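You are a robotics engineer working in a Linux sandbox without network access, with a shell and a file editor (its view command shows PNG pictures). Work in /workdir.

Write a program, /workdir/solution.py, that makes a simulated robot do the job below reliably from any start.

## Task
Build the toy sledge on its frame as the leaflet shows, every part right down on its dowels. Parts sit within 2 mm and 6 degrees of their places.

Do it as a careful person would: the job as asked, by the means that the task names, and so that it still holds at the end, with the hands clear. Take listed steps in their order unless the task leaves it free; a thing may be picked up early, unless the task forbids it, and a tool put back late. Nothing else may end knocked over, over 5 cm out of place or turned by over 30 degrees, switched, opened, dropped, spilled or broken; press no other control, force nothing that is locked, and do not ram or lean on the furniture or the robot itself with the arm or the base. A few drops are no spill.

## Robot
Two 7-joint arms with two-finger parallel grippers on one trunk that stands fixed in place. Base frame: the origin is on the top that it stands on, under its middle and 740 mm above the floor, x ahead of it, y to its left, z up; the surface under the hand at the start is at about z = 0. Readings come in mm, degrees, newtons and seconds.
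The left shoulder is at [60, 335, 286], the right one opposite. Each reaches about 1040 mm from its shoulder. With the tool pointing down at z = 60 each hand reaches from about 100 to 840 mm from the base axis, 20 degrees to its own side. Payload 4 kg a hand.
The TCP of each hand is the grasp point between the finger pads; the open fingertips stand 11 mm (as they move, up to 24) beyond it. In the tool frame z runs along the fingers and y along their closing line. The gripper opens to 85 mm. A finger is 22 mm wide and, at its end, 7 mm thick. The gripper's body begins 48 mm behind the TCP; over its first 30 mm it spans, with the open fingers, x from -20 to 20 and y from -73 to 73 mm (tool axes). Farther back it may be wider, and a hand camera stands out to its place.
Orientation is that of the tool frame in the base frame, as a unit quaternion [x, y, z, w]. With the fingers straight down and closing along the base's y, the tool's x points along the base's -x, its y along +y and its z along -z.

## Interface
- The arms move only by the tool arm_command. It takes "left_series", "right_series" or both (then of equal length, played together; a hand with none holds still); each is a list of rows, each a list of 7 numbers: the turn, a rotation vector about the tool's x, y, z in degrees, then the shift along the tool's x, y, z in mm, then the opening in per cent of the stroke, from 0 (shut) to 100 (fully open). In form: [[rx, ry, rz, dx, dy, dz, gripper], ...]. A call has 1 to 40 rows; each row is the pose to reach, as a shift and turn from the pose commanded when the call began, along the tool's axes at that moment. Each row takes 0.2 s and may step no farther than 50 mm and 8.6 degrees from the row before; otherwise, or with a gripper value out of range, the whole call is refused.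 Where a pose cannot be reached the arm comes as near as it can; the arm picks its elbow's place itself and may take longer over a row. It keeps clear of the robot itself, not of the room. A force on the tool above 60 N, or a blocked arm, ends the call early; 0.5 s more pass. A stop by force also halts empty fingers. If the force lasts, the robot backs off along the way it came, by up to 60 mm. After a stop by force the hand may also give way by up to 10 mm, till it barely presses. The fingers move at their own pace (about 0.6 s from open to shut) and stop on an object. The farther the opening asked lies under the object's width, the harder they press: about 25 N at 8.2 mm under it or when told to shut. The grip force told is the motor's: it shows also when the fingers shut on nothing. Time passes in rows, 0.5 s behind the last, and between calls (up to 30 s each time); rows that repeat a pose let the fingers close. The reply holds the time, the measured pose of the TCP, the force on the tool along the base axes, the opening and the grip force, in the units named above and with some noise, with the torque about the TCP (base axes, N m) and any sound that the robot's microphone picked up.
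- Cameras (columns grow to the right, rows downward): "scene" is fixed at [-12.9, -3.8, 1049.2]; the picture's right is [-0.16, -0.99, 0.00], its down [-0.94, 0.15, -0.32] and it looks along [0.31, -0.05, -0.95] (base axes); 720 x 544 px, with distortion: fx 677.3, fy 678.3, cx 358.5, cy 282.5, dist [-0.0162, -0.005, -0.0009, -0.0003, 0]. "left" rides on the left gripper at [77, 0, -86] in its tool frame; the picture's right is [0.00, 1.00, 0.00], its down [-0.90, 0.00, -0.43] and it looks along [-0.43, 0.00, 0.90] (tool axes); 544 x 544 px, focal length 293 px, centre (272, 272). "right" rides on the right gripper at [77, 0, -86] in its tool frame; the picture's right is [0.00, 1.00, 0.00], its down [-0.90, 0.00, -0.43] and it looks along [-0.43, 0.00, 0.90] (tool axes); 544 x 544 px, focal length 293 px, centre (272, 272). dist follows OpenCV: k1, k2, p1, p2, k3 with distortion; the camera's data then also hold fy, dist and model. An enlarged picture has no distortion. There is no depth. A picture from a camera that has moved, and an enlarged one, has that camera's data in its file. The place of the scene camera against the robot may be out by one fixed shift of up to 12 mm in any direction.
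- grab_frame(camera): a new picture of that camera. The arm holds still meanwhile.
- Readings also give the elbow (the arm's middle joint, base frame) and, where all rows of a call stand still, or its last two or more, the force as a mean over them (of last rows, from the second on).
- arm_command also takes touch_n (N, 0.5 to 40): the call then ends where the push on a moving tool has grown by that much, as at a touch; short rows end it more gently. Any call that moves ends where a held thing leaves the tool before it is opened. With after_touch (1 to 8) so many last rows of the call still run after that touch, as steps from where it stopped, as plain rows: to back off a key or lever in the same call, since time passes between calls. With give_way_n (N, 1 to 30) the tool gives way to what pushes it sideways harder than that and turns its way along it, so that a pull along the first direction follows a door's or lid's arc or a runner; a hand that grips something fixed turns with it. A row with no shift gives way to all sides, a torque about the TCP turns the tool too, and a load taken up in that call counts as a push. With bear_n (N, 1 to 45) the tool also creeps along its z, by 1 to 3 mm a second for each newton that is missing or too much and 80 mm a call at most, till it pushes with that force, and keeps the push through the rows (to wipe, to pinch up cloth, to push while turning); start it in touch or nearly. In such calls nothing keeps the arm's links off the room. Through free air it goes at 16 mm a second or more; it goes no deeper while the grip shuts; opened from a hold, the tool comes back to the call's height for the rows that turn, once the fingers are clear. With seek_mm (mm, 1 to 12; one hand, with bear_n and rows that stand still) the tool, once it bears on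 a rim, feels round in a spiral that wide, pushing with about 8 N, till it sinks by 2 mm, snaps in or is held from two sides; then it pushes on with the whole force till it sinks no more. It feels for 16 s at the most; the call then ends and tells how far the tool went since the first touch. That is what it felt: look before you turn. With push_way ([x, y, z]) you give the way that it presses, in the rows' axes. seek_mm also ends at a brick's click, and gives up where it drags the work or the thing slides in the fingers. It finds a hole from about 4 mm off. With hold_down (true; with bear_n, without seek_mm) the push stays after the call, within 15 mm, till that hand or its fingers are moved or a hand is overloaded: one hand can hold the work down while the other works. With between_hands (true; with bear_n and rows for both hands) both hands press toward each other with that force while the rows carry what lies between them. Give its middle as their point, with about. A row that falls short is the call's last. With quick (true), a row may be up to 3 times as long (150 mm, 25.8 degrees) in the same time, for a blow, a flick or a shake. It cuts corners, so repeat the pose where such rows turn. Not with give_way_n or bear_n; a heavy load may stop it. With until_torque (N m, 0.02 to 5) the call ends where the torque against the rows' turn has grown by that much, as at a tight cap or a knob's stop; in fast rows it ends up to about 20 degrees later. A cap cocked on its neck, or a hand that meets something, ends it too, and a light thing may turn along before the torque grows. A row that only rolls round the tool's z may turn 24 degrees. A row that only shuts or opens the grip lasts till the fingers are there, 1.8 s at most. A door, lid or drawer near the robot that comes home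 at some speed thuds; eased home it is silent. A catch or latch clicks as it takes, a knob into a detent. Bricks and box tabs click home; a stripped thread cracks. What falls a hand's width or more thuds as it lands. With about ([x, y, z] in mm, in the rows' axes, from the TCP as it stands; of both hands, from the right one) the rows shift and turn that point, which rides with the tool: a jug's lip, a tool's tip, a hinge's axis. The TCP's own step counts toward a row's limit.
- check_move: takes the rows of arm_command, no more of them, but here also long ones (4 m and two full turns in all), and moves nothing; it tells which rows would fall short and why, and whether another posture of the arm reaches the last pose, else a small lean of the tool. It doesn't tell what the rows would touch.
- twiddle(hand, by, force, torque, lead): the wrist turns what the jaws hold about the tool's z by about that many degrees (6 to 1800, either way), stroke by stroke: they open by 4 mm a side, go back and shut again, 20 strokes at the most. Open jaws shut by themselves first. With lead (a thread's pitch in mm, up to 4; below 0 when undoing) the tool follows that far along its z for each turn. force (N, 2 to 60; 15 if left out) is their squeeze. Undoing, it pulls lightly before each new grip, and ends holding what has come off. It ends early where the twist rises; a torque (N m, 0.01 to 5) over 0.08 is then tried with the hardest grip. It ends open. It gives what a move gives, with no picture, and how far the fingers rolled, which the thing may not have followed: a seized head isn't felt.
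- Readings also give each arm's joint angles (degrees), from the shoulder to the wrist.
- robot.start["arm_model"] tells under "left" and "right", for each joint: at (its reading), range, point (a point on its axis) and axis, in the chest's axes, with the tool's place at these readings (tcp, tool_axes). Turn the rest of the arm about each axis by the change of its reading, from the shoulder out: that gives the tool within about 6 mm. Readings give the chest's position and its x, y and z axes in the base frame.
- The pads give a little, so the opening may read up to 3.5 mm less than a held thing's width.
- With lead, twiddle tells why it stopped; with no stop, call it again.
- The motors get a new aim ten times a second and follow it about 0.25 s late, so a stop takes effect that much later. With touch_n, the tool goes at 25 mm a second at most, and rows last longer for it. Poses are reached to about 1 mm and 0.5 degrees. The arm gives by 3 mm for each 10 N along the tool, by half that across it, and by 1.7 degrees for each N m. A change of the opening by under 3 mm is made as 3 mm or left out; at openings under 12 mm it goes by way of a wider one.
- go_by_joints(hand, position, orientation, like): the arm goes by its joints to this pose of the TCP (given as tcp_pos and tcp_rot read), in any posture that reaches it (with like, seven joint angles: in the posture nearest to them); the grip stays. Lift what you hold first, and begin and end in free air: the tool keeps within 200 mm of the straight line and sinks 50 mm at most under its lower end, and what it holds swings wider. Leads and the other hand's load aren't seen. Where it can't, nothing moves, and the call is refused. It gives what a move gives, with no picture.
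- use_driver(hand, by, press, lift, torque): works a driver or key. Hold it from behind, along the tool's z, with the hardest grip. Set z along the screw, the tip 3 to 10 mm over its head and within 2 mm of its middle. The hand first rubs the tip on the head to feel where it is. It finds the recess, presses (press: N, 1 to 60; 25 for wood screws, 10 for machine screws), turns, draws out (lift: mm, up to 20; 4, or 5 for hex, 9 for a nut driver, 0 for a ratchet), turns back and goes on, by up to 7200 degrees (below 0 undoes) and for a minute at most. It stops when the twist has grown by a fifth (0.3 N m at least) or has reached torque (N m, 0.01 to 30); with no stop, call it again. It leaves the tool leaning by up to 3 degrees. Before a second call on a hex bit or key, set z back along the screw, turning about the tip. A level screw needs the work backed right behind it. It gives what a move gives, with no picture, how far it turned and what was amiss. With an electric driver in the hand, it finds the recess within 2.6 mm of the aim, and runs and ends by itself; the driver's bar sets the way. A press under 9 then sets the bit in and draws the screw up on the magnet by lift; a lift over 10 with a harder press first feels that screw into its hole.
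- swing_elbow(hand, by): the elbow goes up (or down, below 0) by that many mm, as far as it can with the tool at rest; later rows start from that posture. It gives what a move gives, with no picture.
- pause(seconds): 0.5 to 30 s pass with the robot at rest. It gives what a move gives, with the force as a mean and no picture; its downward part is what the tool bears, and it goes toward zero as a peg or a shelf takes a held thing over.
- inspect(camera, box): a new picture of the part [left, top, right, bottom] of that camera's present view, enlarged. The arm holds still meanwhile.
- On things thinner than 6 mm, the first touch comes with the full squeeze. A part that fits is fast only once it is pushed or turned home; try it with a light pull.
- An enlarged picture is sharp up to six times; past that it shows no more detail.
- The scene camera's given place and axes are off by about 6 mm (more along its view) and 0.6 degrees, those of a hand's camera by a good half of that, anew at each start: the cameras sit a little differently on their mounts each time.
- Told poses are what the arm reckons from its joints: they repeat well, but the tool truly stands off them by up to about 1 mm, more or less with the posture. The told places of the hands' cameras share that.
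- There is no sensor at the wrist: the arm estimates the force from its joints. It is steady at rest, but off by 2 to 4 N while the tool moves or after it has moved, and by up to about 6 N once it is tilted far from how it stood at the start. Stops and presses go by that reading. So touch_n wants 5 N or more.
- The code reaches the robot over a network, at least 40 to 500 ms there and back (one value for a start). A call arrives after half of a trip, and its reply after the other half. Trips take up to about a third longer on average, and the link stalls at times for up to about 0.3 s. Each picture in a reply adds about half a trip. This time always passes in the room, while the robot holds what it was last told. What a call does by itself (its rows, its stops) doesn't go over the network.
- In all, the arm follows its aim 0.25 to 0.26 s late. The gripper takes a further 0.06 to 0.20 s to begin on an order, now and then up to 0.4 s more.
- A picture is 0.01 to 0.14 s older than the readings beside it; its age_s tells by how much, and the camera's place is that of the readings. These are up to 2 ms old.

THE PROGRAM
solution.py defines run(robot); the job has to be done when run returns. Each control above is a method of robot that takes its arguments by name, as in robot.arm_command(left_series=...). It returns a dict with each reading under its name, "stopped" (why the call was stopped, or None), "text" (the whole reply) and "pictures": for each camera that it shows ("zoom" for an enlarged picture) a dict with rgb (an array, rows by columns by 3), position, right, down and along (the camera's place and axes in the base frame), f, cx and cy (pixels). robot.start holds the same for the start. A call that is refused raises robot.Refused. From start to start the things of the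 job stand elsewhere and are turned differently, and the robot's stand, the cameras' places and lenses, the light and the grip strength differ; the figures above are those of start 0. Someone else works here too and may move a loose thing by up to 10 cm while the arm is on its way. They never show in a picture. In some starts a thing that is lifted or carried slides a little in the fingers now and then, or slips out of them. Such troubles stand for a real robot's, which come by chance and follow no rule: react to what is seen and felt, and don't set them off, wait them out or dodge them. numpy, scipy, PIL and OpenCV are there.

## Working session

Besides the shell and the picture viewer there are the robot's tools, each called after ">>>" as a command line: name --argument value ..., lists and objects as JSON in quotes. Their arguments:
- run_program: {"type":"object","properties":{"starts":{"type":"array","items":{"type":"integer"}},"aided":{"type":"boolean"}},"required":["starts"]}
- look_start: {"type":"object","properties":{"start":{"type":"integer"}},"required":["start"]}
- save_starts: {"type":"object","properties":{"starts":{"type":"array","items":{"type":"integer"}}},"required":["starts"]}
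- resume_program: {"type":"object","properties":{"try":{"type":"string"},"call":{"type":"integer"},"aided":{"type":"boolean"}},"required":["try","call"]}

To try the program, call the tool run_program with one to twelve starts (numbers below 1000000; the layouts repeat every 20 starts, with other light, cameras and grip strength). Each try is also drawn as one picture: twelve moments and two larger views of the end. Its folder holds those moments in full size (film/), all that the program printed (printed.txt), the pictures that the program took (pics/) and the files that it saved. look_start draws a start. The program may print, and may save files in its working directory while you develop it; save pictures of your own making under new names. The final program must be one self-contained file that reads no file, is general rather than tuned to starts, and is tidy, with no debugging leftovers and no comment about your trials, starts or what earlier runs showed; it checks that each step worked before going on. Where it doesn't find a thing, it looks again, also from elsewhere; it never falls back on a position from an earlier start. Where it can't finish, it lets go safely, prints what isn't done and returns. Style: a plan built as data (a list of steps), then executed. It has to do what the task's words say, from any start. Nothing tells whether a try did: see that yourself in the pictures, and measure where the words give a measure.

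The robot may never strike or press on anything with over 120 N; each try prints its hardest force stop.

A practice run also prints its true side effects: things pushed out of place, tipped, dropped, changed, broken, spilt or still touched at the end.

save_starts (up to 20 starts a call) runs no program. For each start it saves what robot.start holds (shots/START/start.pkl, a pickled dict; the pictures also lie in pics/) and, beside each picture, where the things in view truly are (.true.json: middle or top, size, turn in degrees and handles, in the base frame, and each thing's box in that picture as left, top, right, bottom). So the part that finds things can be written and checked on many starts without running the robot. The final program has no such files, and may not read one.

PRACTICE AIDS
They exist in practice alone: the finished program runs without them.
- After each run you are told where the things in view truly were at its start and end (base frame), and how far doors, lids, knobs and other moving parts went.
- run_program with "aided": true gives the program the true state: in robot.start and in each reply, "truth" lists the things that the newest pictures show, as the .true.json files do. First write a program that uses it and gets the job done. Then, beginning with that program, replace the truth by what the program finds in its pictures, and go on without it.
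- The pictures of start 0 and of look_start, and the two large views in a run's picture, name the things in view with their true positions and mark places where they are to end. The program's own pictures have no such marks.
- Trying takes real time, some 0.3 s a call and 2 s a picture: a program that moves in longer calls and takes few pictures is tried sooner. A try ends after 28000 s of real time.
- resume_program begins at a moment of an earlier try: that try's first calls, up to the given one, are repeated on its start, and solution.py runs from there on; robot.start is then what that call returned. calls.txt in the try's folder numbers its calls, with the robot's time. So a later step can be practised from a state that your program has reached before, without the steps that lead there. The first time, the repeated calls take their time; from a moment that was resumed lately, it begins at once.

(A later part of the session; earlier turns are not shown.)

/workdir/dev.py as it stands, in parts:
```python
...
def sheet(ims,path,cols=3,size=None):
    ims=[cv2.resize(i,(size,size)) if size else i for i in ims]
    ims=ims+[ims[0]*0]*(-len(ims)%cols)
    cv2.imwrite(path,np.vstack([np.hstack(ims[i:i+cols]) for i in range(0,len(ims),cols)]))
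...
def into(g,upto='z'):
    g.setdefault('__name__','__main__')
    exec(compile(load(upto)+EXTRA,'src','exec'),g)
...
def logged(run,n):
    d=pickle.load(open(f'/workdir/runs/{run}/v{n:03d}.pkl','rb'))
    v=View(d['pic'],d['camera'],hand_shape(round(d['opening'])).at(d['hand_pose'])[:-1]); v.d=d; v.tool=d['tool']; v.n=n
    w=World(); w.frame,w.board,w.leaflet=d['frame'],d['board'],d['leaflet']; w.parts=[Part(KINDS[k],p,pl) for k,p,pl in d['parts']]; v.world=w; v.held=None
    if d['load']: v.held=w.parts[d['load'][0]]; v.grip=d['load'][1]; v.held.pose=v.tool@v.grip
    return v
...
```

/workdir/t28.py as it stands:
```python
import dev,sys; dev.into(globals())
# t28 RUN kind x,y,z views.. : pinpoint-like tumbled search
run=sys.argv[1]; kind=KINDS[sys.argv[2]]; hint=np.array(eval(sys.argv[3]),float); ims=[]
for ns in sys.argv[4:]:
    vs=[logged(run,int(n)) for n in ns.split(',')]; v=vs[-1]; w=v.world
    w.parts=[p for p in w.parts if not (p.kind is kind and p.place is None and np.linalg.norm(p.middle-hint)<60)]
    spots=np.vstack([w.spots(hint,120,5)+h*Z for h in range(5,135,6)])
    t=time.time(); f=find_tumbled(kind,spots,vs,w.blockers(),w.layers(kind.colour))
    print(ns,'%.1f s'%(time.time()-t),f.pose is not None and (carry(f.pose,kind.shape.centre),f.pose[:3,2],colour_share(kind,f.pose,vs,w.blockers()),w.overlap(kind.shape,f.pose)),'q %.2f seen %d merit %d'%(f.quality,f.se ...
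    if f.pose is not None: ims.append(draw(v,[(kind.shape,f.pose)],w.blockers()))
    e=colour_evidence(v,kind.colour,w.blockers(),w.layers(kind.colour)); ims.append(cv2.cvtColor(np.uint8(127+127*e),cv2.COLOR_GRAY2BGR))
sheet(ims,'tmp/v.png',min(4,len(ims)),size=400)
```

```bash
cd /workdir; grep -n "DROP knob" runs/015_start31/dev.txt; awk '/DROP knob/{f=1} f' runs/015_start31/dev.txt | grep -v "miss\|measure\|likeliest\|colour share" | cut -c1-190 | head -70
```

```text
1010: 800.5 c335 PRINT fit the left knob: DROP knob d=0
 800.5 c335 PRINT fit the left knob: DROP knob d=0
 800.5 c335 RECOVER
 800.5 c335 CONFIRM knob
 802.8 c336     arm r 5  [400.5 -56.  250.1] F [-0.2 -0.1  1.2] M [-0.02  0.06 -0.2 ] w 0.0 28.6  
 802.8 c337   look 96 r f=1576
 809.1 c338     arm r 23  [401.1  -6.  250.5] F [-0.1  0.2  1. ] M [-0.11 -0.09 -0.08] w 0.0 28.9  
 810.0 c339     arm r 1  [401.6  -4.4 250.5] F [-0.5  0.8  0.3] M [-0.18  0.09  0.1 ] w 0.0 28.5  
 810.0 c340   look 97 r f=1592
 814.1 c341     arm r 12  [375.2 -31.  250.2] F [-0.1 -0.1 -1.2] M [0.03 0.08 0.  ] w 0.0 29.3  
 814.1 c342   look 98 r f=1576
 814.1 c342  pinpoint False knob [401.9 -30.2 126.4] tilt 0
 823.0 c343     arm r 2  [368.1 -30.8 215.1] F [ 1.3 -0.3  1.2] M [ 0.03  0.42 -0.05] w 0.0 29.2  
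 823.0 c344   look 99 r f=496
 828.9 c345     arm r 20  [431.3 -14.8 214.6] F [-2.2  1.8 -0.5] M [-0.45 -0.22  0.01] w 0.0 28.9  
 828.9 c346   look 100 r f=494
 828.9 c346 CONFIRM knob
 833.5 c347     arm r 8  [503.  -84.7 241.3] F [-1.1  0.6 -0.4] M [-0.27 -0.17  0.05] w 0.0 28.9  
 833.5 c348   look 101 r f=1658
 839.2 c349     arm r 16  [419.4 -13.5 260.9] F [-0.6 -0.8  0.3] M [ 0.1   0.11 -0.13] w 0.0 28.9  
 839.2 c350   look 102 r f=1658
 846.8 c351     arm r 24  [ 419.1 -127.8  241.4] F [ 0.2 -0.1  0. ] M [-0.08  0.08  0.04] w 0.0 29.1  
 847.9 c352     arm r 2  [ 418.7 -132.7  241.1] F [ 0.  -0.1  0.6] M [-0.07  0.06  0.02] w 0.0 29.3  
 847.9 c353   look 103 r f=1658
 847.9 c353  pinpoint True knob [419.6 -36.5  20.3] tilt 75
 847.9 c353 NOTE_TUMBLED
 847.9 c353 APPROACH knob
 847.9 c353 CONFIRM knob
 858.6 c354     arm r 11  [ 339.9 -171.3  142.8] F [-1.4  0.3  1.4] M [-0.25 -0.23  0.06] w 0.0 28.7  
 858.6 c355   look 104 r f=1592
 864.2 c356     arm r 20  [ 304.9 -134.8  142.9] F [-0.6  0.  -0.2] M [-0.07  0.02 -0.11] w 0.0 29.2  
 864.2 c357   look 105 r f=1592
 871.2 c358     arm r 24  [ 296.9 -172.7  135.8] F [-2.1  0.7  0.9] M [-0.25 -0.17 -0.04] w 0.0 29.6  
 873.1 c359     arm r 6  [ 317.3 -184.   142.8] F [-1.  -0.1  0.1] M [-0.14 -0.02 -0.22] w 0.0 29.3  
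 873.1 c360   look 106 r f=1592
 873.1 c360  pinpoint True knob [ 318.4 -157.7   18.7] tilt 0
 873.1 c360 CONFIRM knob
 883.1 c361     arm r 7  [431.3 -59.1 144. ] F [ 0.1 -0.1 -0.3] M [ 0.02  0.03 -0.1 ] w 0.0 29.1  
 883.1 c362   look 107 r f=1576
 890.4 c363     arm r 22  [431.6 -13.9 143.7] F [0.1 0.8 1.5] M [-0.2   0.16  0.04] w 0.0 29.4  
 890.4 c364   look 108 r f=1576
 895.2 c365     arm r 12  [444.9 -37.2 144.3] F [-1.   0.1  0.6] M [-0.07 -0.21 -0.05] w 0.0 28.3  
 895.2 c366   look 109 r f=1576
 895.2 c366  pinpoint True knob [419.6 -36.5  20.3] tilt 75
 895.2 c366  way knob [419.6 -36.5  20.3] right relay cost 27.5 0/29 > 89/30 open 40.0 34.0 grip [ 0.    0.   18.71]
 931.1 c367     arm r 24  [456.6  15.3 152.8] F [-0.8 -0.2  1.4] M [-0.09 -0.23  0.06] w 40.0 0.0  
 932.4 c368     arm r 3  [475.   20.4 118.7] F [-1.1  1.7  1.1] M [-0.4  -0.26  0.19] w 40.0 0.0  
 932.4 c369   look 110 r f=1658
 933.9 c370     arm r 2  [453.  -35.3  79.6] F [-1.9  0.6  0.7] M [-0.25 -0.27  0.18] w 40.0 0.0  
 933.9 c371   look 111 r f=1421
 933.9 c371  pinpoint True knob [419.8 -35.9  20.3] tilt 75
 933.9 c371  way knob [419.8 -35.9  20.3] right relay cost 26.2 0/29 > 90/30 open 40.0 34.0 grip [ 0.    0.   18.71]
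 933.9 c371 TAKE knob
 965.1 c372     arm r 1  [445.3 -35.1  66.7] F [0.2 1.4 1.2] M [-0.3  -0.07  0.09] w 40.0 0.1  
 967.5 c373     arm r 8 {'touch_n': 8.0} [428.6 -35.1  36. ] F [-0.7  0.6  1.6] M [-0.23 -0.21  0.08] w 40.0 0.1  
 968.8 c374     arm r 1  [428.4 -35.2  35.8] F [-0.6  0.4  1.9] M [-0.2  -0.22  0.06] w 21.1 36.2  
 969.9 c375     arm r 2  [428.7 -35.2  48.1] F [-2.   0.7  0.3] M [-0.2  -0.32  0.15] w 21.1 35.9  
 969.9 c375 SET_DOWN knob
 969.9 c375 set_down SETBACK the right arm found no clear way
 969.9 c375 PRINT fit the left knob: the right arm found no clear way
 969.9 c375 RECOVER
 986.4 c376     arm r 6 {'touch_n': 8.0} [427.6 -34.8  78.2] F [-2.4 -0.1  0.2] M [-0.19 -0.27 -0.06] w 21.1 35.9  
 986.4 c376 SET_DOWN knob
 986.4 c376 set_down SETBACK the right arm found no clear way
 986.4 c376 recover SETBACK the right arm found no clear way
 986.4 c376 PRINT fit the left knob: the right arm found no clear way
 986.4 c376 RECOVER
1002.0 c377     arm r 6 {'touch_n': 8.0} [428.  -35.  108.2] F [-1.6  0.4 -0.8] M [-0.2  -0.07  0.11] w 21.1 35.7  
1002.0 c377 SET_DOWN knob
1010.7 c378     arm r 27  [ 412.9 -113.   135.6] F [-0.8  1.4  0.1] M [-0.4  -0.06 -0.01] w 21.1 36.0  
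1015.0 c379     arm r 18  [ 392.9 -196.    55.5] F [0.2 0.2 1. ] M [-0.01  0.22 -0.03] w 21.1 35.8  
```

```bash
cd /workdir; pkill -f t30.py; grep -H -B0 "left the tool" runs/*/dev.txt | grep -v PRINT | grep -v SETBACK | sed 's/F \[.*stopped in/ /' | cut -c1-150; ls runs | wc -l; ls runs/*/dev.txt | wc -l
```

```text
runs/011_start0/dev.txt: 273.3 c99      arm l 2  [377.3 -17.4 111.9]   row 2 (left hand): the held thing left the tool; the commanded pose is now the 
--
--
runs/011_start0/dev.txt: 512.3 c211     arm r 14  [392.4 -92.8 168.4]   row 13 (right hand): the held thing left the tool; the commanded pose is now t
--
--
runs/012_start10/dev.txt: 192.5 c77      arm l 16  [451.3  76.3 158.1]   row 15 (left hand): the held thing left the tool; the commanded pose is now t
--
--
runs/012_start7/dev.txt: 204.0 c70      arm l 2  [336.9 335.9  49.6]   row 2 (left hand): the held thing left the tool; the commanded pose is now the 
--
--
runs/012_start7/dev.txt: 204.6 c71      arm l 6 {'touch_n': 8.0} [336.3 335.6  54.3]   row 2 (left hand): the held thing left the tool; the commanded 
--
runs/013_start12/dev.txt: 286.6 c110     arm r 8  [442.  -14.7 130.3]   row 4 (right hand): the held thing left the tool; the commanded pose is now th
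--
--
runs/013_start8/dev.txt: 378.2 c164     arm r 14  [308.5 -71.5 143.7]   row 10 (right hand): the held thing left the tool; the commanded pose is now t
--
runs/013_start8/dev.txt:1502.5 c523     arm r 14  [370.4 -63.4 205.4]   row 12 (right hand): the held thing left the tool; the commanded pose is now t
--
--
runs/014_start11/dev.txt: 193.3 c76      arm l 12  [355.8 269.3 122.7]   row 4 (left hand): the held thing left the tool; the commanded pose is now th
--
--
runs/014_start11/dev.txt: 645.8 c288     arm l 19  [461.4 278.2 160.2]   row 8 (left hand): the held thing left the tool; the commanded pose is now th
--
--
runs/015_start31/dev.txt: 795.8 c331     arm r 13  [404.6 -35.7 162.6]   row 12 (right hand): the held thing left the tool; the commanded pose is now 
52
38
```

```bash
cd /workdir; for r in 33 32 35 38 39; do echo == $r; grep "PRINT\|^.\{12\} way\|pinpoint" runs/015_start$r/dev.txt | cut -c1-150 | tail -14; ls runs/015_start$r/v*.pkl | tail -1; done; cat t27.py t16.py t21.py
```

```text
== 33
 345.4 c106  pinpoint False white slat [454.  -10.   13.5] tilt 0
 345.4 c106 PRINT fit the middle slat: it is no longer where it was
 373.3 c116  pinpoint False white slat [518. 144.  10.] tilt 90
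 397.6 c120  pinpoint True white slat [368.   25.4  67.4] tilt 135
 418.0 c124  pinpoint True white slat [367.9  25.3  66.8] tilt 135
 418.0 c124 PRINT fit the middle slat: no hand can take it as it lies
 584.8 c168  way white slat [454.  -10.   13.5] right final cost 3.4 88/0 > 90/0 open 38 32 grip [14.    0.   21.81]
 606.8 c175  pinpoint False white slat [454.  -10.   13.5] tilt 0
 606.8 c175 PRINT fit the middle slat: it is no longer where it was
 648.1 c184  pinpoint True white slat [368.1  25.3  67.6] tilt 135
 669.8 c188  pinpoint True white slat [368.   25.5  67.2] tilt 135
 669.8 c188 PRINT fit the middle slat: no hand can take it as it lies
 678.2 c189 PRINT Not done: fit the middle slat; fit the left slat; fit the right slat; fit the rear left post; fit the rear right post; fit the front
 678.2 c189 PRINT sim 678 s, real 1327 s, 73 pictures
runs/015_start33/v073.pkl
== 32
 727.5 c268  way post [364.8 206.3  16.3] left final cost 8.9 165/-29 > -149/60 open 32.4 26.4 grip [-17.05  -0.    32.18]
 755.4 c278 PRINT fit the front left post: DROP post d=0
 766.7 c283  pinpoint False post [450.1 -79.3  95.5] tilt 0
 798.7 c292  pinpoint True post [398.9  20.   37.9] tilt 108
 834.2 c296  pinpoint False post [398.9  20.   37.9] tilt 108
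 834.2 c296 PRINT fit the front left post: no hand can take it as it lies
 896.8 c315  pinpoint False post [484.  -72.   16.3] tilt 91
 940.5 c327  pinpoint False post [ 186.  -120.     7.3] tilt 91
 994.1 c343  pinpoint False post [ 538.  -286.     7.3] tilt 91
1013.6 c347  pinpoint False post [478.  -84.   16.3] tilt 91
1045.2 c355  pinpoint False post [ 404.  -438.     7.3] tilt 91
1084.3 c368  pinpoint False post [634.  302.    7.3] tilt 91
1104.2 c371 PRINT real time cap
1104.2 c371 PRINT sim 1104 s, real 2506 s, 115 pictures
runs/015_start32/v115.pkl
== 35
 795.7 c346  way back rest [459.7 364.   29.5] left final cost 0.5 -169/0 > 179/0 open 33 27 grip [ 0.    0.   21.96]
 810.3 c354 PRINT fit the back rest: DROP back rest d=5
 817.9 c358  pinpoint False back rest [364.3  82.3 137.3] tilt 0
 849.8 c367  pinpoint True back rest [368.3 165.8  14.8] tilt 98
 867.2 c371  pinpoint True back rest [368.1 165.2  14.8] tilt 98
 867.2 c371 PRINT fit the back rest: no hand can take it as it lies
 929.5 c390  pinpoint False back rest [ 238.  -518.    20.4] tilt 0
 983.7 c404  pinpoint True back rest [367.8 165.3  14.2] tilt 98
1010.8 c408  pinpoint True back rest [367.9 165.2  14.8] tilt 98
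1010.8 c408 PRINT fit the back rest: no hand can take it as it lies
1036.0 c413  pinpoint True back rest [367.9 165.3  14.8] tilt 98
1036.0 c413 PRINT fit the back rest: no hand can take it as it lies
1050.3 c415 PRINT Not done: fit the back rest; fit the left knob; fit the right knob; take the hands clear
1050.3 c415 PRINT sim 1050 s, real 2465 s, 124 pictures
runs/015_start35/v124.pkl
== 38
 516.3 c209  pinpoint True post [ 428.1 -256.    16.3] tilt 91
 516.3 c209  way post [ 428.1 -256.    16.3] right final cost 9.5 -164/-29 > -59/60 open 32.4 26.4 grip [-17.05   0.    32.18]
 557.8 c227  way post [340.9 -56.8  16.3] right relay cost 25.5 169/15 > 109/15 open 78.0 72.0 grip [-2.5  30.   13.37]
 580.4 c231  pinpoint True post [368.9 -26.8  16.3] tilt 91
 622.6 c236  pinpoint True post [369.  -27.   16.3] tilt 91
 622.6 c236 PRINT fit the front right post: no hand can take it as it lies
 693.5 c242  pinpoint True post [369.1 -27.   16.3] tilt 91
 693.5 c242 PRINT fit the front right post: no hand can take it as it lies
 765.1 c248  pinpoint True post [369.1 -27.   16.3] tilt 91
 765.1 c248 PRINT fit the front right post: no hand can take it as it lies
 835.9 c254  pinpoint True post [368.9 -27.   16.3] tilt 91
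 835.9 c254 PRINT fit the front right post: no hand can take it as it lies
 871.7 c256 PRINT Not done: fit the front right post; fit the left rail; fit the right rail; fit the back rest; fit the left knob; fit the right knob;
 871.7 c256 PRINT sim 872 s, real 2297 s, 75 pictures
runs/015_start38/v075.pkl
== 39
 692.8 c322  way back rest [462.  500.   29.4] left final cost 1.6 121/0 > -179/0 open 33 27 grip [ 0.    0.   21.96]
 699.6 c326  pinpoint True back rest [462.2 500.   29.5] tilt 0
 699.6 c326  way back rest [462.2 500.   29.5] left final cost 1.0 123/0 > -179/0 open 33 27 grip [ 0.    0.   21.96]
 714.3 c334 PRINT fit the back rest: DROP back rest d=51
 736.5 c343  pinpoint True back rest [421.1 318.6  14.8] tilt 98
 752.5 c347  pinpoint True back rest [421.  318.9  14.8] tilt 98
 752.5 c347 PRINT fit the back rest: no hand can take it as it lies
 811.8 c366  pinpoint True back rest [421.1 318.9  14.8] tilt 98
 828.8 c370  pinpoint True back rest [421.1 319.2  14.8] tilt 98
 828.8 c370 PRINT fit the back rest: no hand can take it as it lies
 850.9 c375  pinpoint True back rest [420.9 319.   14.8] tilt 98
 850.9 c375 PRINT fit the back rest: no hand can take it as it lies
 863.8 c377 PRINT Not done: fit the back rest; fit the left knob; fit the right knob; take the hands clear
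 863.8 c377 PRINT sim 864 s, real 1783 s, 106 pictures
runs/015_start39/v106.pkl
import dev,sys; dev.into(globals())
# t27 RUN nparts n.. : overlay the loose parts known at view nparts on views n..
run=sys.argv[1]; w=logged(run,int(sys.argv[2])).world; ims=[]
for p in w.loose: print(p.kind.name,p.middle,p.pose[:3,0],p.pose[:3,2])
for n in map(int,sys.argv[3:]):
    v=logged(run,n); ims.append(draw(v,[(p.kind.shape,p.pose) for p in w.loose],[b for b in w.blockers(w.loose)]))
sheet(ims,'tmp/v.png',min(3,len(ims)),size=544)
import dev,sys; dev.into(globals())
run=sys.argv[1]; ims=[]
for n in map(int,sys.argv[2:]):
    v=logged(run,n); ims.append(overlay(v,2 if len(sys.argv)==3 else 1.3))
    if v.held: print(n,'held',v.held.pose[:3,3],'frame',v.world.frame[:3,3],heading(v.world.frame[:3,0]))
    print([(t['name'][:6],t['centre']) for t in v.d['truth'] if 'centre' in t and abs(t['centre'][1]-v.world.frame[1,3])<80 and t['centre'][0]<500])
sheet(ims,'tmp/v.png',min(2,len(ims)))
import dev,sys; dev.into(globals())
run=sys.argv[1]; ims=[]
for n in map(int,sys.argv[3:]):
    v=logged(run,n); ims.append(np.ascontiguousarray(v.rgb[:,:,::-1]))
sheet(ims,'tmp/v.png',min(3,len(ims)),size=int(sys.argv[2]))
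```

```bash
cd /workdir; cat > t31.py <<'EOF'
import dev,sys; dev.into(globals())
# t31 size run:n .. raw pictures from several runs
ims=[]
for a in sys.argv[2:]:
    run,n=a.split(':'); v=logged(run,int(n)); ims.append(np.ascontiguousarray(v.rgb[:,:,::-1]))
sheet(ims,'tmp/v.png',min(4,len(ims)),size=int(sys.argv[1]))
EOF
grep -B12 "pinpoint True post \[398.9" runs/015_start32/dev.txt | grep "look\|measure" | cut -c1-120; python3 t31.py 400 015_start33:72 015_start33:73 015_start35:123 015_start39:105 015_start38:74 015_start38:75 015_start32:85 015_start32:84
```

```text
 798.7 c292   measure r31 [82, 83] q=0.58 seen=60 merit=26 [  1.34 -10.43   0.54  -5.36   4.11  -6.99]
 798.7 c292   measure r31 [82, 83] q=0.25 seen=128 merit=33 [ 1.69  8.23  4.64 -2.05  2.15 -3.5 ]
 798.7 c292   measure r31 [82, 83] q=0.85 seen=5 merit=4 [ 1.11  0.64  0.33  0.84 -0.96 -0.06]
 798.7 c292   measure r31 [82, 83] q=0.38 seen=23 merit=7 [-8.14 -5.6  -6.91  2.46  3.55 -7.39]
 798.7 c292   measure r31 [82, 83] q=0.00 seen=0 merit=0 [0. 0. 0. 0. 0. 0.]
 798.7 c292   measure r31 [82, 83] q=0.00 seen=0 merit=0 [0. 0. 0. 0. 0. 0.]
 798.7 c292   measure r31 [82, 83] q=0.00 seen=0 merit=0 [ 0.09  0.66  2.45 -3.61 -0.34 -0.44]
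 798.7 c292   measure r31 [82, 83] q=0.68 seen=6 merit=3 [ 0.38 -0.2  -0.36 -0.63  0.01 -0.16]
 798.7 c292   measure r31 [82, 83] q=0.60 seen=58 merit=30 [ 0.02 -0.03  0.04 -0.03  0.01 -0.05]
 798.7 c292   measure r31 [82, 83] q=0.26 seen=124 merit=34 [ 0.56  1.06  1.05 -0.61  0.94 -0.4 ]
 798.7 c292   measure r31 [82, 83] q=0.85 seen=5 merit=4 [ 0.7   0.44  0.44  0.56 -0.51 -0.05]
```

View /workdir/tmp/v.png

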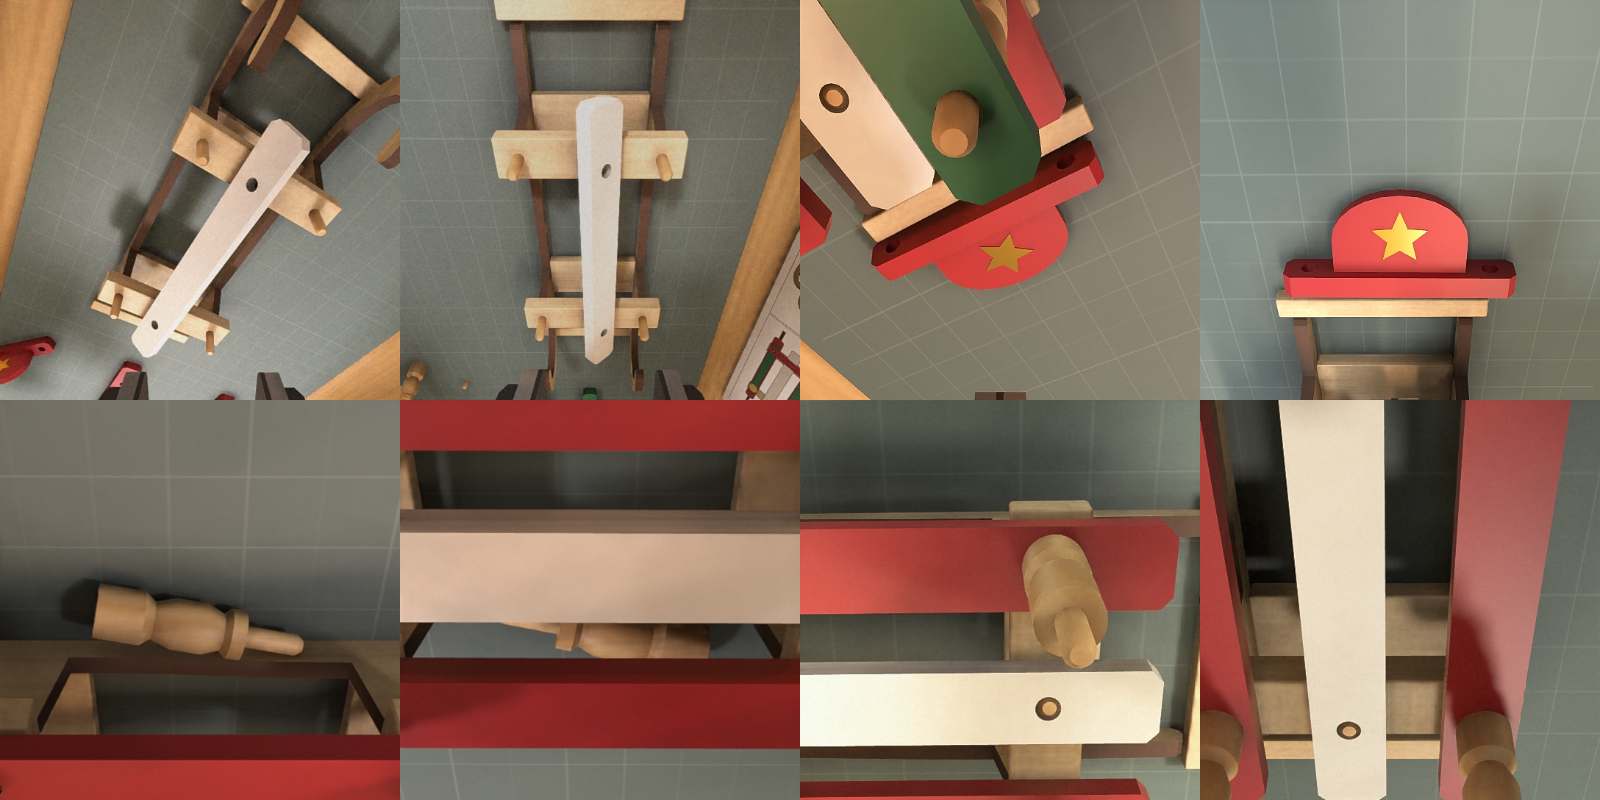

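```bash
cd /workdir; awk '/no hand can take/{f=1} f' runs/015_start32/dev.txt | grep "look \|pinpoint\|likeliest\|TUMBLED\|CONFIRM\|share" | cut -c1-110 | head -36; python3 t21.py 015_start32 400 86 87 88 89 90 91
```

```text
 858.0 c302   look 86 r f=293
 866.9 c306   look 87 l f=293
 866.9 c306   likeliest back rest [86, 87] 0.44 (array([480. , 188. ,  29.4]), 0)
 866.9 c306   likeliest knob [86, 87] 0.58 (array([ 334. , -398. ,   18.7]), 0)
 866.9 c306   likeliest knob [86, 87] 0.50 (array([ 526. , -274. ,   18.7]), 0)
 866.9 c306   likeliest side rail [86, 87] 0.39 (array([ 344. , -254. ,   13.5]), 0)
 866.9 c306   likeliest side rail [86, 87] 0.38 (array([ 318. , -340. ,   13.5]), 0)
 866.9 c306   likeliest post [86, 87] 0.33 (array([ 260. , -112. ,   16.3]), 91)
 866.9 c306   likeliest post [86, 87] 0.21 (array([484. , -72. ,  16.3]), 91)
 880.6 c309   look 88 r f=598
 880.6 c309   likeliest post [86, 87, 88] 0.21 (array([484. , -72. ,  16.3]), 91)
 885.5 c311   look 89 r f=598
 885.5 c311   likeliest post [86, 87, 88, 89] 0.21 (array([484. , -72. ,  16.3]), 91)
 885.5 c311 CONFIRM post
 891.5 c313   look 90 r f=1075
 896.8 c315   look 91 r f=1075
 896.8 c315   likeliest post [90, 91] 0.08 (array([480. , -74.8,  16.3]), 91)
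 896.8 c315  pinpoint False post [484.  -72.   16.3] tilt 91
 896.8 c315   likeliest post [86, 87, 88, 89] 0.09 (array([334. , 406. ,   7.3]), 91)
 915.1 c318   look 92 r f=598
 915.1 c318   likeliest post [87, 88, 89, 92] 0.10 (array([334. , 408. ,   7.3]), 91)
 919.7 c320   look 93 r f=598
 919.7 c320   likeliest post [88, 89, 92, 93] 0.10 (array([  32. , -282. ,    7.3]), 91)
 929.8 c323   look 94 r f=601
 929.8 c323   likeliest post [89, 92, 93, 94] 0.14 (array([ 186. , -120. ,    7.3]), 91)
 929.8 c323 CONFIRM post
 936.0 c325   look 95 r f=1075
 940.5 c327   look 96 r f=1075
 940.5 c327   likeliest post [95, 96] 0.00 None
 940.5 c327  pinpoint False post [ 186.  -120.     7.3] tilt 91
 940.5 c327   likeliest post [89, 92, 93, 94] 0.08 (array([48. ,  8. ,  7.3]), 91)
 953.7 c330   look 97 l f=585
 953.7 c330   likeliest post [92, 93, 94, 97] 0.08 (array([192. , 334. ,   7.3]), 91)
 963.3 c333   look 98 r f=601
 963.3 c333   likeliest post [93, 94, 97, 98] 0.10 (array([ 346. , -456. ,    7.3]), 91)
 970.0 c336   look 99 l f=587
```

View /workdir/tmp/v.png

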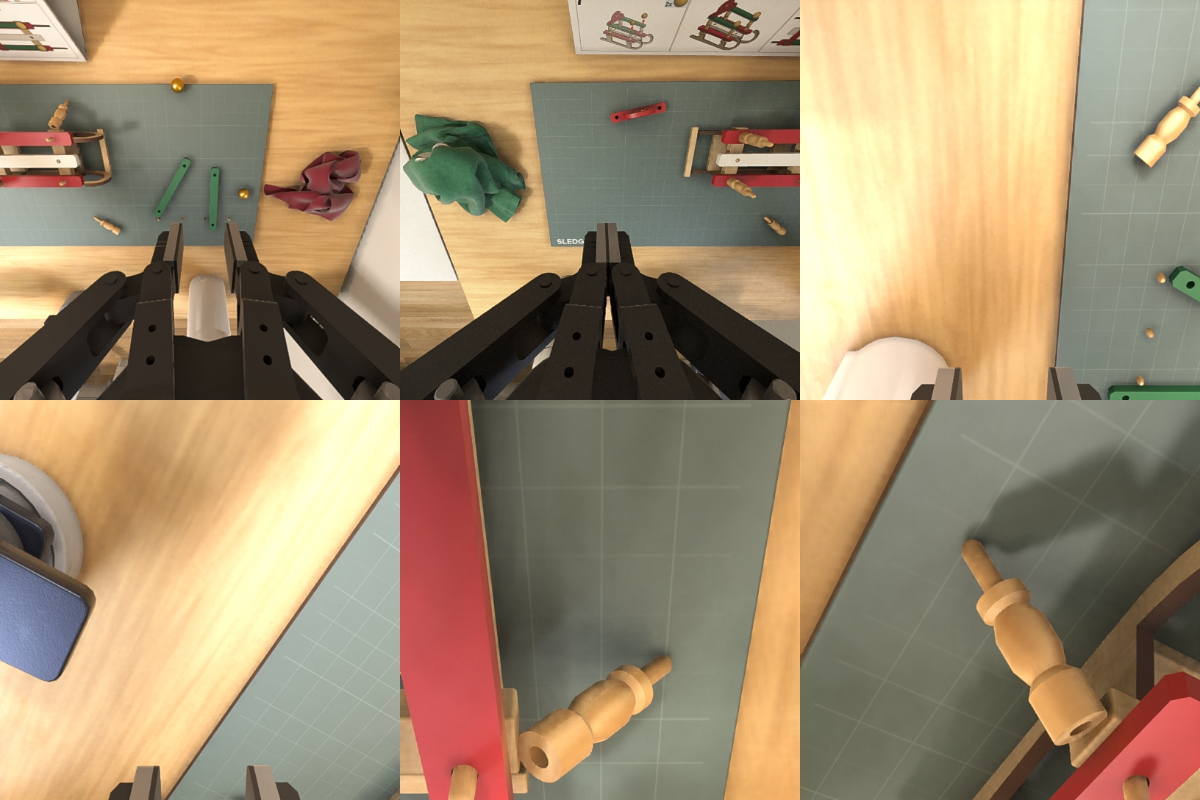

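```bash
cd /workdir; awk '/look 91 /{f=1} f' runs/015_start32/dev.txt | head -22 | cut -c1-130; python3 t28.py 015_start32 post 484,-72,16 90,91; sed -n 1,289p src/d_fit.py | grep -n "def \|class "
```

```text
 896.8 c315   look 91 r f=1075
 896.8 c315   likeliest post [90, 91] 0.08 (array([480. , -74.8,  16.3]), 91)
 896.8 c315   measure r31 [90, 91] q=0.41 seen=344 merit=104 [-1.92 -2.21  9.33 -5.83 -9.31  2.5 ]
 896.8 c315   measure r31 [90, 91] q=0.33 seen=337 merit=91 [-0.05 -0.08  0.89 -1.61  1.68  0.59]
 896.8 c315   measure r31 [90, 91] q=0.44 seen=344 merit=166 [-1.1   4.99 -1.48  1.99 -0.53 -4.8 ]
 896.8 c315   measure r31 [90, 91] q=0.37 seen=288 merit=116 [ 5.34  8.05  4.21 -0.26 -1.5   9.  ]
 896.8 c315   measure r31 [90, 91] q=0.44 seen=342 merit=163 [-3.3   5.08 -3.31  1.37 -1.89 -4.66]
 896.8 c315   measure r31 [90, 91] q=0.36 seen=288 merit=113 [ 4.05  7.74  3.3  -0.8  -0.36  8.82]
 896.8 c315   measure r31 [90, 91] q=0.35 seen=234 merit=70 [ 2.23  2.45  3.19 -6.92  0.05  4.99]
 896.8 c315   measure r31 [90, 91] q=0.28 seen=269 merit=86 [-1.99  2.04 -2.47  1.24  3.29  6.46]
 896.8 c315   measure r31 [90, 91] q=0.43 seen=344 merit=164 [-3.06  4.82 -3.06  1.62 -1.61 -4.69]
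 896.8 c315   measure r31 [90, 91] q=0.36 seen=288 merit=114 [ 4.07  7.53  3.3  -0.74 -0.29  8.65]
 896.8 c315   measure r31 [90, 91] q=0.45 seen=344 merit=167 [ 0.28 -0.27  0.26  0.14  0.26 -0.02]
 896.8 c315   measure r31 [90, 91] q=0.43 seen=344 merit=166 [ 0.67 -0.28  0.55  0.17  0.57 -0.04]
 896.8 c315   measure r31 [90, 91] q=0.44 seen=342 merit=166 [ 0.6  -0.28  0.5   0.18  0.54 -0.04]
 896.8 c315  pinpoint False post [484.  -72.   16.3] tilt 91
 896.8 c315   likeliest post [86, 87, 88, 89] 0.09 (array([334. , 406. ,   7.3]), 91)
 914.1 c316     arm r 24  [ 337.6 -167.6  232.5] F [-0.5  1.7 -1.6] M [-0.21  0.03 -0.16] w 26.6 0.0  
 915.1 c317     arm r 2  [ 334.1 -172.6  235. ] F [-0.4  1.4 -2.9] M [-0.17 -0.12 -0.16] w 26.6 0.0  
 915.1 c317       miss [-0.03 -0.01 -0.06  0.62 -0.13  0.19]
 915.1 c318   look 92 r f=598
 915.1 c318   likeliest post [87, 88, 89, 92] 0.10 (array([334. , 408. ,   7.3]), 91)
90,91 7.4 s (array([480.45, -84.5 ,  40.5 ]), array([-0.61,  0.1 ,  0.79]), np.float32(0.92135346), np.float64(0.0)) q 0.45 seen 342 merit 166
6:class View:
9:    def __init__(self, picture, camera, hand=()):
17:    def eye(self):
20:    def project(self, points):
26:    def inside(self, pixels, margin=3):
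29:    def on_level(self, pixels, height):
36:    def shows(self, points, blockers=()):
51:    def edges_of(self, shape, pose, blockers):
57:    def painted(self, layers):
67:    def free_of(self, blockers):
71:    def values(self, image, points):
77:    def gradients(self, blur):
86:    def blurred(self, image, mm):
90:    def ground_scale(self):
95:    def shades(self):
99:    def structure(self):
105:    def slants(self):
110:    def colours(self):
128:def ramp(values, low, high):
132:def sample(image, pixels):
137:class EdgeMatches:
140:    def __init__(self, shape, pose, view, edges, reach):
167:    def residuals(self, pose, spread):
176:    def jacobian(self, pose, pivot):
185:    def agreement(self, pose, steps, blur):
195:    def support(self, pose, tolerance):
203:class Fit:
210:    def worth(self):
219:def doubt(degrees, mm, axes=np.eye(3), pivot=(0, 0, 0)):
229:def visible_edges(shape, pose, views, blockers):
235:def refine(shape, guess, visible, trust, pose, spreads):
256:def measure(shape, guess, views, covariance, blockers=()):
275:def calibration(cameras, sightings):
278:    def misses(unknowns):
283:    def weighted(unknowns):
```

View /workdir/tmp/v.png

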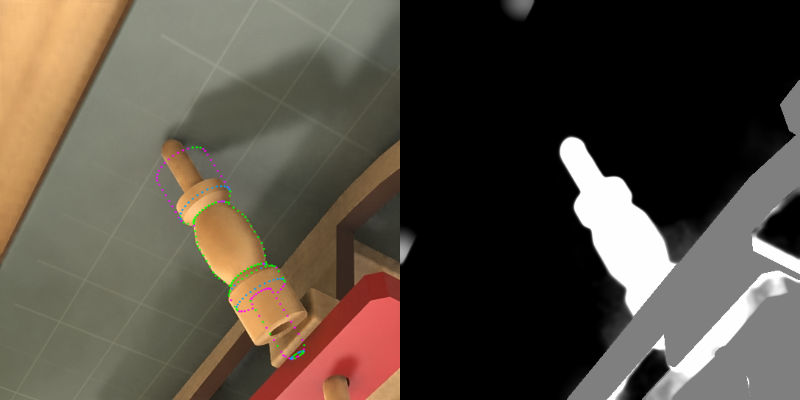

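```bash
cd /workdir; sed -n 1,273p src/d_fit.py
```

```text
# ----------------------------------------------------------------------------------------------
# Pictures, and fitting a shape to the edges in them
# ----------------------------------------------------------------------------------------------

class View:
    """A picture, its camera's pose, and the (solid, pose) pairs of the hand in front of it."""

    def __init__(self, picture, camera, hand=()):
        self.rgb = np.asarray(picture["rgb"])
        self.focal, self.middle = picture["f"], np.array([picture["cx"], picture["cy"]]) - 0.5
        self.camera, self.hand = camera, list(hand)
        self.size = np.array(self.rgb.shape[1::-1])
        self._gradients = {}

    @property
    def eye(self):
        return self.camera[:3, 3]

    def project(self, points):
        """Pixels and depths of the points."""
        local = (points - self.eye) @ self.camera[:3, :3]
        depth = np.maximum(local[..., 2], 1e-3)
        return local[..., :2] / depth[..., None] * self.focal + self.middle, depth

    def inside(self, pixels, margin=3):
        return ((pixels >= margin) & (pixels <= self.size - 1 - margin)).all(axis=-1)

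    def on_level(self, pixels, height):
        """Where the pixels' rays meet a level plane."""
        pixels = np.asarray(pixels, float)
        rays = np.concatenate([(pixels - self.middle) / self.focal, np.ones_like(pixels[..., :1])], axis=-1)
        rays = rays @ self.camera[:3, :3].T
        return self.eye + rays * (height - self.eye[2]) / np.minimum(rays[..., 2:], -1e-3)

    def shows(self, points, blockers=()):
        """Which points are in the picture and hidden by neither the hand nor the blockers."""
        seen = self.inside(self.project(points)[0])
        if seen.any():
            blockers = self.hand + list(blockers)
            rays = unit(points[seen] - self.eye)
            middle = unit(rays.mean(axis=0))
            centres = np.array([pose[:3, :3] @ solid.centre + pose[:3, 3] for solid, pose in blockers]).reshape(-1, 3) - self.eye
            sizes = np.arcsin(np.minimum(1, [solid.radius for solid, _ in blockers] / np.linalg.norm(centres, axis=1)))
            apart, spread = (np.arccos(np.minimum(1, directions @ middle)) for directions in (unit(centres), rays))
            for solid, pose in itertools.compress(blockers, apart < sizes + spread.max()):
                back = inverse(pose)
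                seen[seen] = ~solid.hides(carry(back, self.eye), carry(back, points[seen]))
        return seen

    def edges_of(self, shape, pose, blockers):
        """Indices of the shape's edge points that the view shows, and whether each is on an outline."""
        index, outline = shape.seen_from(carry(inverse(pose), self.eye))
        seen = self.shows(carry(pose, shape.points[index]), blockers)
        return index[seen], outline[seen]

    def painted(self, layers):
        """A mask of the pixels that show none of the marked ones among the (solid, pose, mark), each
        of which covers those before it."""
        mask = np.ones(self.rgb.shape[:2], np.float32)
        for solid, pose, mark in layers:
            pixels, depth = self.project(carry(pose, solid.points))
            if depth.max() > 20:
                cv2.fillConvexPoly(mask, cv2.convexHull(np.int32(pixels.clip(-2e4, 2e4).round())), float(not mark))
        return cv2.erode(mask, np.ones((3, 3)))

    def free_of(self, blockers):
        """A mask of the pixels that show neither the hand nor the blockers."""
        return self.painted((solid, pose, True) for solid, pose in self.hand + list(blockers))

    def values(self, image, points):
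        """The image's values where it shows the points, and zero for those outside it."""
        pixels = self.project(points)[0]
        columns, rows = np.clip(pixels.round(), 0, self.size - 1).astype(int).T
        return image[rows, columns] * self.inside(pixels, 8)

    def gradients(self, blur):
        """Per colour, the brightness gradients along columns and rows, and their noise level."""
        if blur not in self._gradients:
            smooth = cv2.GaussianBlur(self.rgb.astype(np.float32), (0, 0), blur)
            pair = [cv2.Scharr(smooth, cv2.CV_32F, *order) / 32 for order in ((1, 0), (0, 1))]
            noise = np.percentile(np.linalg.norm(pair[0][::3, ::3], axis=2), 45)
            self._gradients[blur] = pair[0], pair[1], max(float(noise), 0.15)
        return self._gradients[blur]

    def blurred(self, image, mm):
        return cv2.GaussianBlur(image, (0, 0), max(0.7, mm * self.ground_scale))

    def ground_scale(self):
        """Pixels a mm on the table in the middle of the picture."""
        return self.focal / np.clip(self.project(self.on_level(self.size / 2, 0))[1], 100, 600)

    def shades(self):
        return np.log(self.blurred(self.rgb.astype(np.float32), 0.7) + 6)

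    def structure(self):
        """Each pixel's squared gradient, and that times the cosine and sine of twice its direction."""
        gx, gy = (cv2.Scharr(self.shades, cv2.CV_32F, *order, scale=self.ground_scale / 32) for order in ((1, 0), (0, 1)))
        return np.dstack([value.mean(axis=2) for value in (gx ** 2 + gy ** 2, gx ** 2 - gy ** 2, 2 * gx * gy)])

    def slants(self):
        """The directions of the edges, faded where these are faint."""
        return self.blurred(self.structure[..., 1:] / (self.structure[..., :1] + FAINT ** 2), SLANT_BLUR)

    def colours(self):
        """How surely each pixel has each of the kit's colours. Turned wood differs from the
        table's by edges that run more than one way."""
        red, green, blue = cv2.split(self.shades)
        warm, yellow = red - green, green - blue
        pooled = self.blurred(self.structure, 4.0)
        crossing = np.sqrt(np.abs(pooled[..., 0] - np.linalg.norm(pooled[..., 1:], axis=2)) / 2)
        wood = ramp(warm, 0.0, 0.09) * ramp(yellow, 0.12, 0.2) * ramp(yellow, 0.85, 0.72)
        return {"red": ramp(warm - yellow, 0.15, 0.45), "green": ramp(np.minimum(yellow, 0.4) - 2 * warm, 0.35, 0.6),
                "white": ramp(blue - np.median(blue[:len(blue) // 2]), 0.2, 0.45), "gold": ramp(yellow, 0.55, 0.8),
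                "pale wood": ramp(red - self.blurred(red, 20), 0.05, 0.2) * ramp(warm, -0.02, 0.03),
                "turned wood": wood * ramp(crossing, 0.011, 0.024)}


FAINT = 0.03
SLANT_BLUR = 1.0


def ramp(values, low, high):
    return np.clip((values - low) / (high - low), 0, 1).astype(np.float32)


def sample(image, pixels):
    """The image's values at a two-dimensional array of pixels."""
    return cv2.remap(image, pixels.astype(np.float32), None, cv2.INTER_LINEAR, borderMode=cv2.BORDER_CONSTANT)


class EdgeMatches:
    """A shape's visible edge points in one view, each with the picture's edges across it."""

    def __init__(self, shape, pose, view, edges, reach):
        index, self.outline = edges
        self.view, self.local, self.count = view, shape.points[index], len(index)
        points = carry(pose, self.local)
        self.pixels, depth = view.project(points)
        self.scale = view.focal / np.median(depth)
        along = (view.project(points + 0.1 * shape.tangents[index] @ pose[:3, :3].T)[0] - self.pixels) / 0.1
        self.extent = np.linalg.norm(along, axis=1) / self.scale * shape.lengths[index]
        self.weights = self.extent * np.where(shape.on_hole[index], 2.0, 1.0)
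        along = unit(along)
        self.across = np.c_[-along[:, 1], along[:, 0]]
        outside = view.project(points + 0.1 * (shape.normals + shape.other_normals)[index] @ pose[:3, :3].T)[0]
        self.outward = np.sign(((outside - self.pixels) * self.across).sum(axis=1)) * (self.outline & ~shape.on_hole[index])

        span = int(np.ceil(reach * self.scale)) + 2
        steps = np.arange(-span, span + 1.0)
        by_column, by_row, noise = view.gradients(1.5 if self.scale > 6 else 1.0)
        line = self.pixels[:, None] + steps[:, None] * self.across[:, None]
        sides = [line + side * max(1.0, 0.3 * self.scale) * along[:, None] for side in (-1, 0, 1)]
        gx, gy = (sum(sample(image, side) for side in sides) / 3 for image in (by_column, by_row))
        strength = np.linalg.norm(gx * self.across[:, :1, None] + gy * self.across[:, 1:, None], axis=2)
        skew = np.linalg.norm(gx * along[:, :1, None] + gy * along[:, 1:, None], axis=2)
        before, here, after = strength[:, :-2], strength[:, 1:-1], strength[:, 2:]
        peak = (here >= before) & (here > after) & (here > 2.5 * noise) & (here > 1.4 * skew[:, 1:-1])
        self.offsets = steps[1:-1] + 0.5 * (before - after) / np.minimum(before - 2 * here + after, -1e-6) * peak
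        self.merits = peak * here / (here + 10 * noise)

    def residuals(self, pose, spread):
        """For each point, the distance in mm to its likeliest edge, and a weight."""
        moved = ((self.view.project(carry(pose, self.local))[0] - self.pixels) * self.across).sum(axis=1)
        misses = (self.offsets - moved[:, None]) / self.scale
        spread = max(spread, 0.6 / self.scale)
        likely = self.merits * np.exp(-0.5 * (misses / spread) ** 2)
        best = np.arange(self.count), likely.argmax(axis=1)
        return misses[best], likely[best] * self.weights

    def jacobian(self, pose, pivot):
        """How the points move across their edges, in mm, as the shape is nudged about a pivot."""
        points = carry(pose, self.local)
        axes = self.view.camera[:3, :3]
        local = (points - self.view.eye) @ axes
        slope = (self.across * local[:, :2]).sum(axis=1) / local[:, 2]
        by_shift = np.c_[self.across, -slope] * (self.view.focal / self.scale / local[:, 2:]) @ axes.T
        return np.c_[np.cross(points - pivot, by_shift), by_shift]

    def agreement(self, pose, steps, blur):
        """For each step that nudges the pose, how much of the edges would then lie on the picture's."""
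        profile = ndimage.gaussian_filter1d(self.merits, max(0.7, blur * self.scale), axis=1, mode="constant")
        profile = np.minimum(1, profile * 2.5 * max(0.7, blur * self.scale))
        profile[:, [0, -1]] = 0
        rows = np.arange(0, self.count, 1 + self.count // 400)
        moved = np.float32(steps) @ np.float32(self.jacobian(pose, pose[:3, 3])[rows].T * self.scale)
        columns = np.clip(moved + (profile.shape[1] // 2 + 0.5), 0, profile.shape[1] - 1).astype(int)
        return profile[rows, columns] @ self.weights[rows] * self.count / len(rows)

    def support(self, pose, tolerance):
        """The length of outline that an edge confirms, and the whole length in view."""
        misses, weights = self.residuals(pose, tolerance)
        good = (np.abs(misses) < max(tolerance, 1.0 / self.scale)) & (weights > 0)
        return self.extent[good & self.outline].sum(), self.extent[self.outline].sum()


@dataclass
class Fit:
    pose: np.ndarray
    quality: float = 0.0  # share of the visible outline that lies on edges
    seen: float = 0.0  # length of the visible outline
    merit: float = 0.0  # the evidence for the pose, less the cost of its distance from the guess

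    @property
    def worth(self):
        return self.merit * self.quality


EDGE_SCATTER = 0.35  # mm, of the edge found along one mm of outline
SWELL = 0.15  # mm by which a whole outline may look wider or narrower than it is
TRIAL_STEPS = np.random.default_rng(0).normal(size=(4000, 6)).clip(-2.5, 2.5)


def doubt(degrees, mm, axes=np.eye(3), pivot=(0, 0, 0)):
    """The covariance of a pose that may be off by so many degrees about the axes, turning about
    a pivot (given from the pose's origin), and by so many mm along them."""
    spread = np.zeros((6, 6))
    spread[:3, :3] = axes * np.radians(degrees)
    spread[3:, :3] = np.cross(pivot, spread[:3, :3].T).T
    spread[3:, 3:] = axes * mm
    return spread @ spread.T


def visible_edges(shape, pose, views, blockers):
    """(view, edges) for the views that show something of the shape."""
    pairs = [(view, view.edges_of(shape, pose, blockers)) for view in views]
    return [(view, edges) for view, edges in pairs if len(edges[0])]


def refine(shape, guess, visible, trust, pose, spreads):
    """Draws the pose onto the nearest edges, as far as the trust in the guess lets it."""
    if not visible:
        return Fit(pose)
    for spread in spreads:
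        matches = [EdgeMatches(shape, pose, view, edges, 3 * spread) for view, edges in visible]
        for _ in range(4):
            normal, right = block_diag(trust, SWELL ** -2), np.r_[trust @ step_between(pose, guess), 0]
            for match in matches:
                misses, weights = match.residuals(pose, spread)
                rows = np.c_[match.jacobian(pose, pose[:3, 3]), match.outward]
                weighted = rows.T * weights / max(EDGE_SCATTER, spread) ** 2
                normal += weighted @ rows
                right += weighted @ misses
            pose = nudged(pose, np.linalg.solve(normal, right)[:6])
    good, seen = np.sum([match.support(pose, 0.35) for match in matches], axis=0)
    off = step_between(guess, pose)
    evidence = sum(match.residuals(pose, 0.35)[1].sum() for match in matches)
    return Fit(pose, good / max(seen, 1e-6), seen, evidence - 0.5 * off @ trust @ off)


def measure(shape, guess, views, covariance, blockers=()):
    """Fits the shape's pose to the views, starting from the best of many poses round the guess."""
    steps = TRIAL_STEPS @ np.linalg.cholesky(covariance).T
    motions = np.cross(steps[:, None, :3], carry(guess, shape.samples(16)) - guess[:3, 3]) + steps[:, None, 3:]
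    reach = np.percentile(np.linalg.norm(motions, axis=2), 97)
    visible = visible_edges(shape, guess, views, blockers)
    scores = np.zeros(len(steps))
    for view, edges in visible:
        scores += EdgeMatches(shape, guess, view, edges, reach + 1).agreement(guess, steps, 0.3 + reach / 25)
    starts = [guess]
    for _ in range(4):
        best = scores.argmax()
        starts.append(nudged(guess, steps[best]))
        scores[np.linalg.norm(motions - motions[best], axis=2).mean(axis=1) < 0.8 + reach / 10] = -1
    trust = np.linalg.inv(covariance)
    best = max((refine(shape, guess, visible, trust, start, (1.0, 0.5)) for start in starts), key=lambda fit: fit.merit)
    return refine(shape, guess, visible_edges(shape, best.pose, views, blockers), trust, best.pose, (0.5, 0.25))
```

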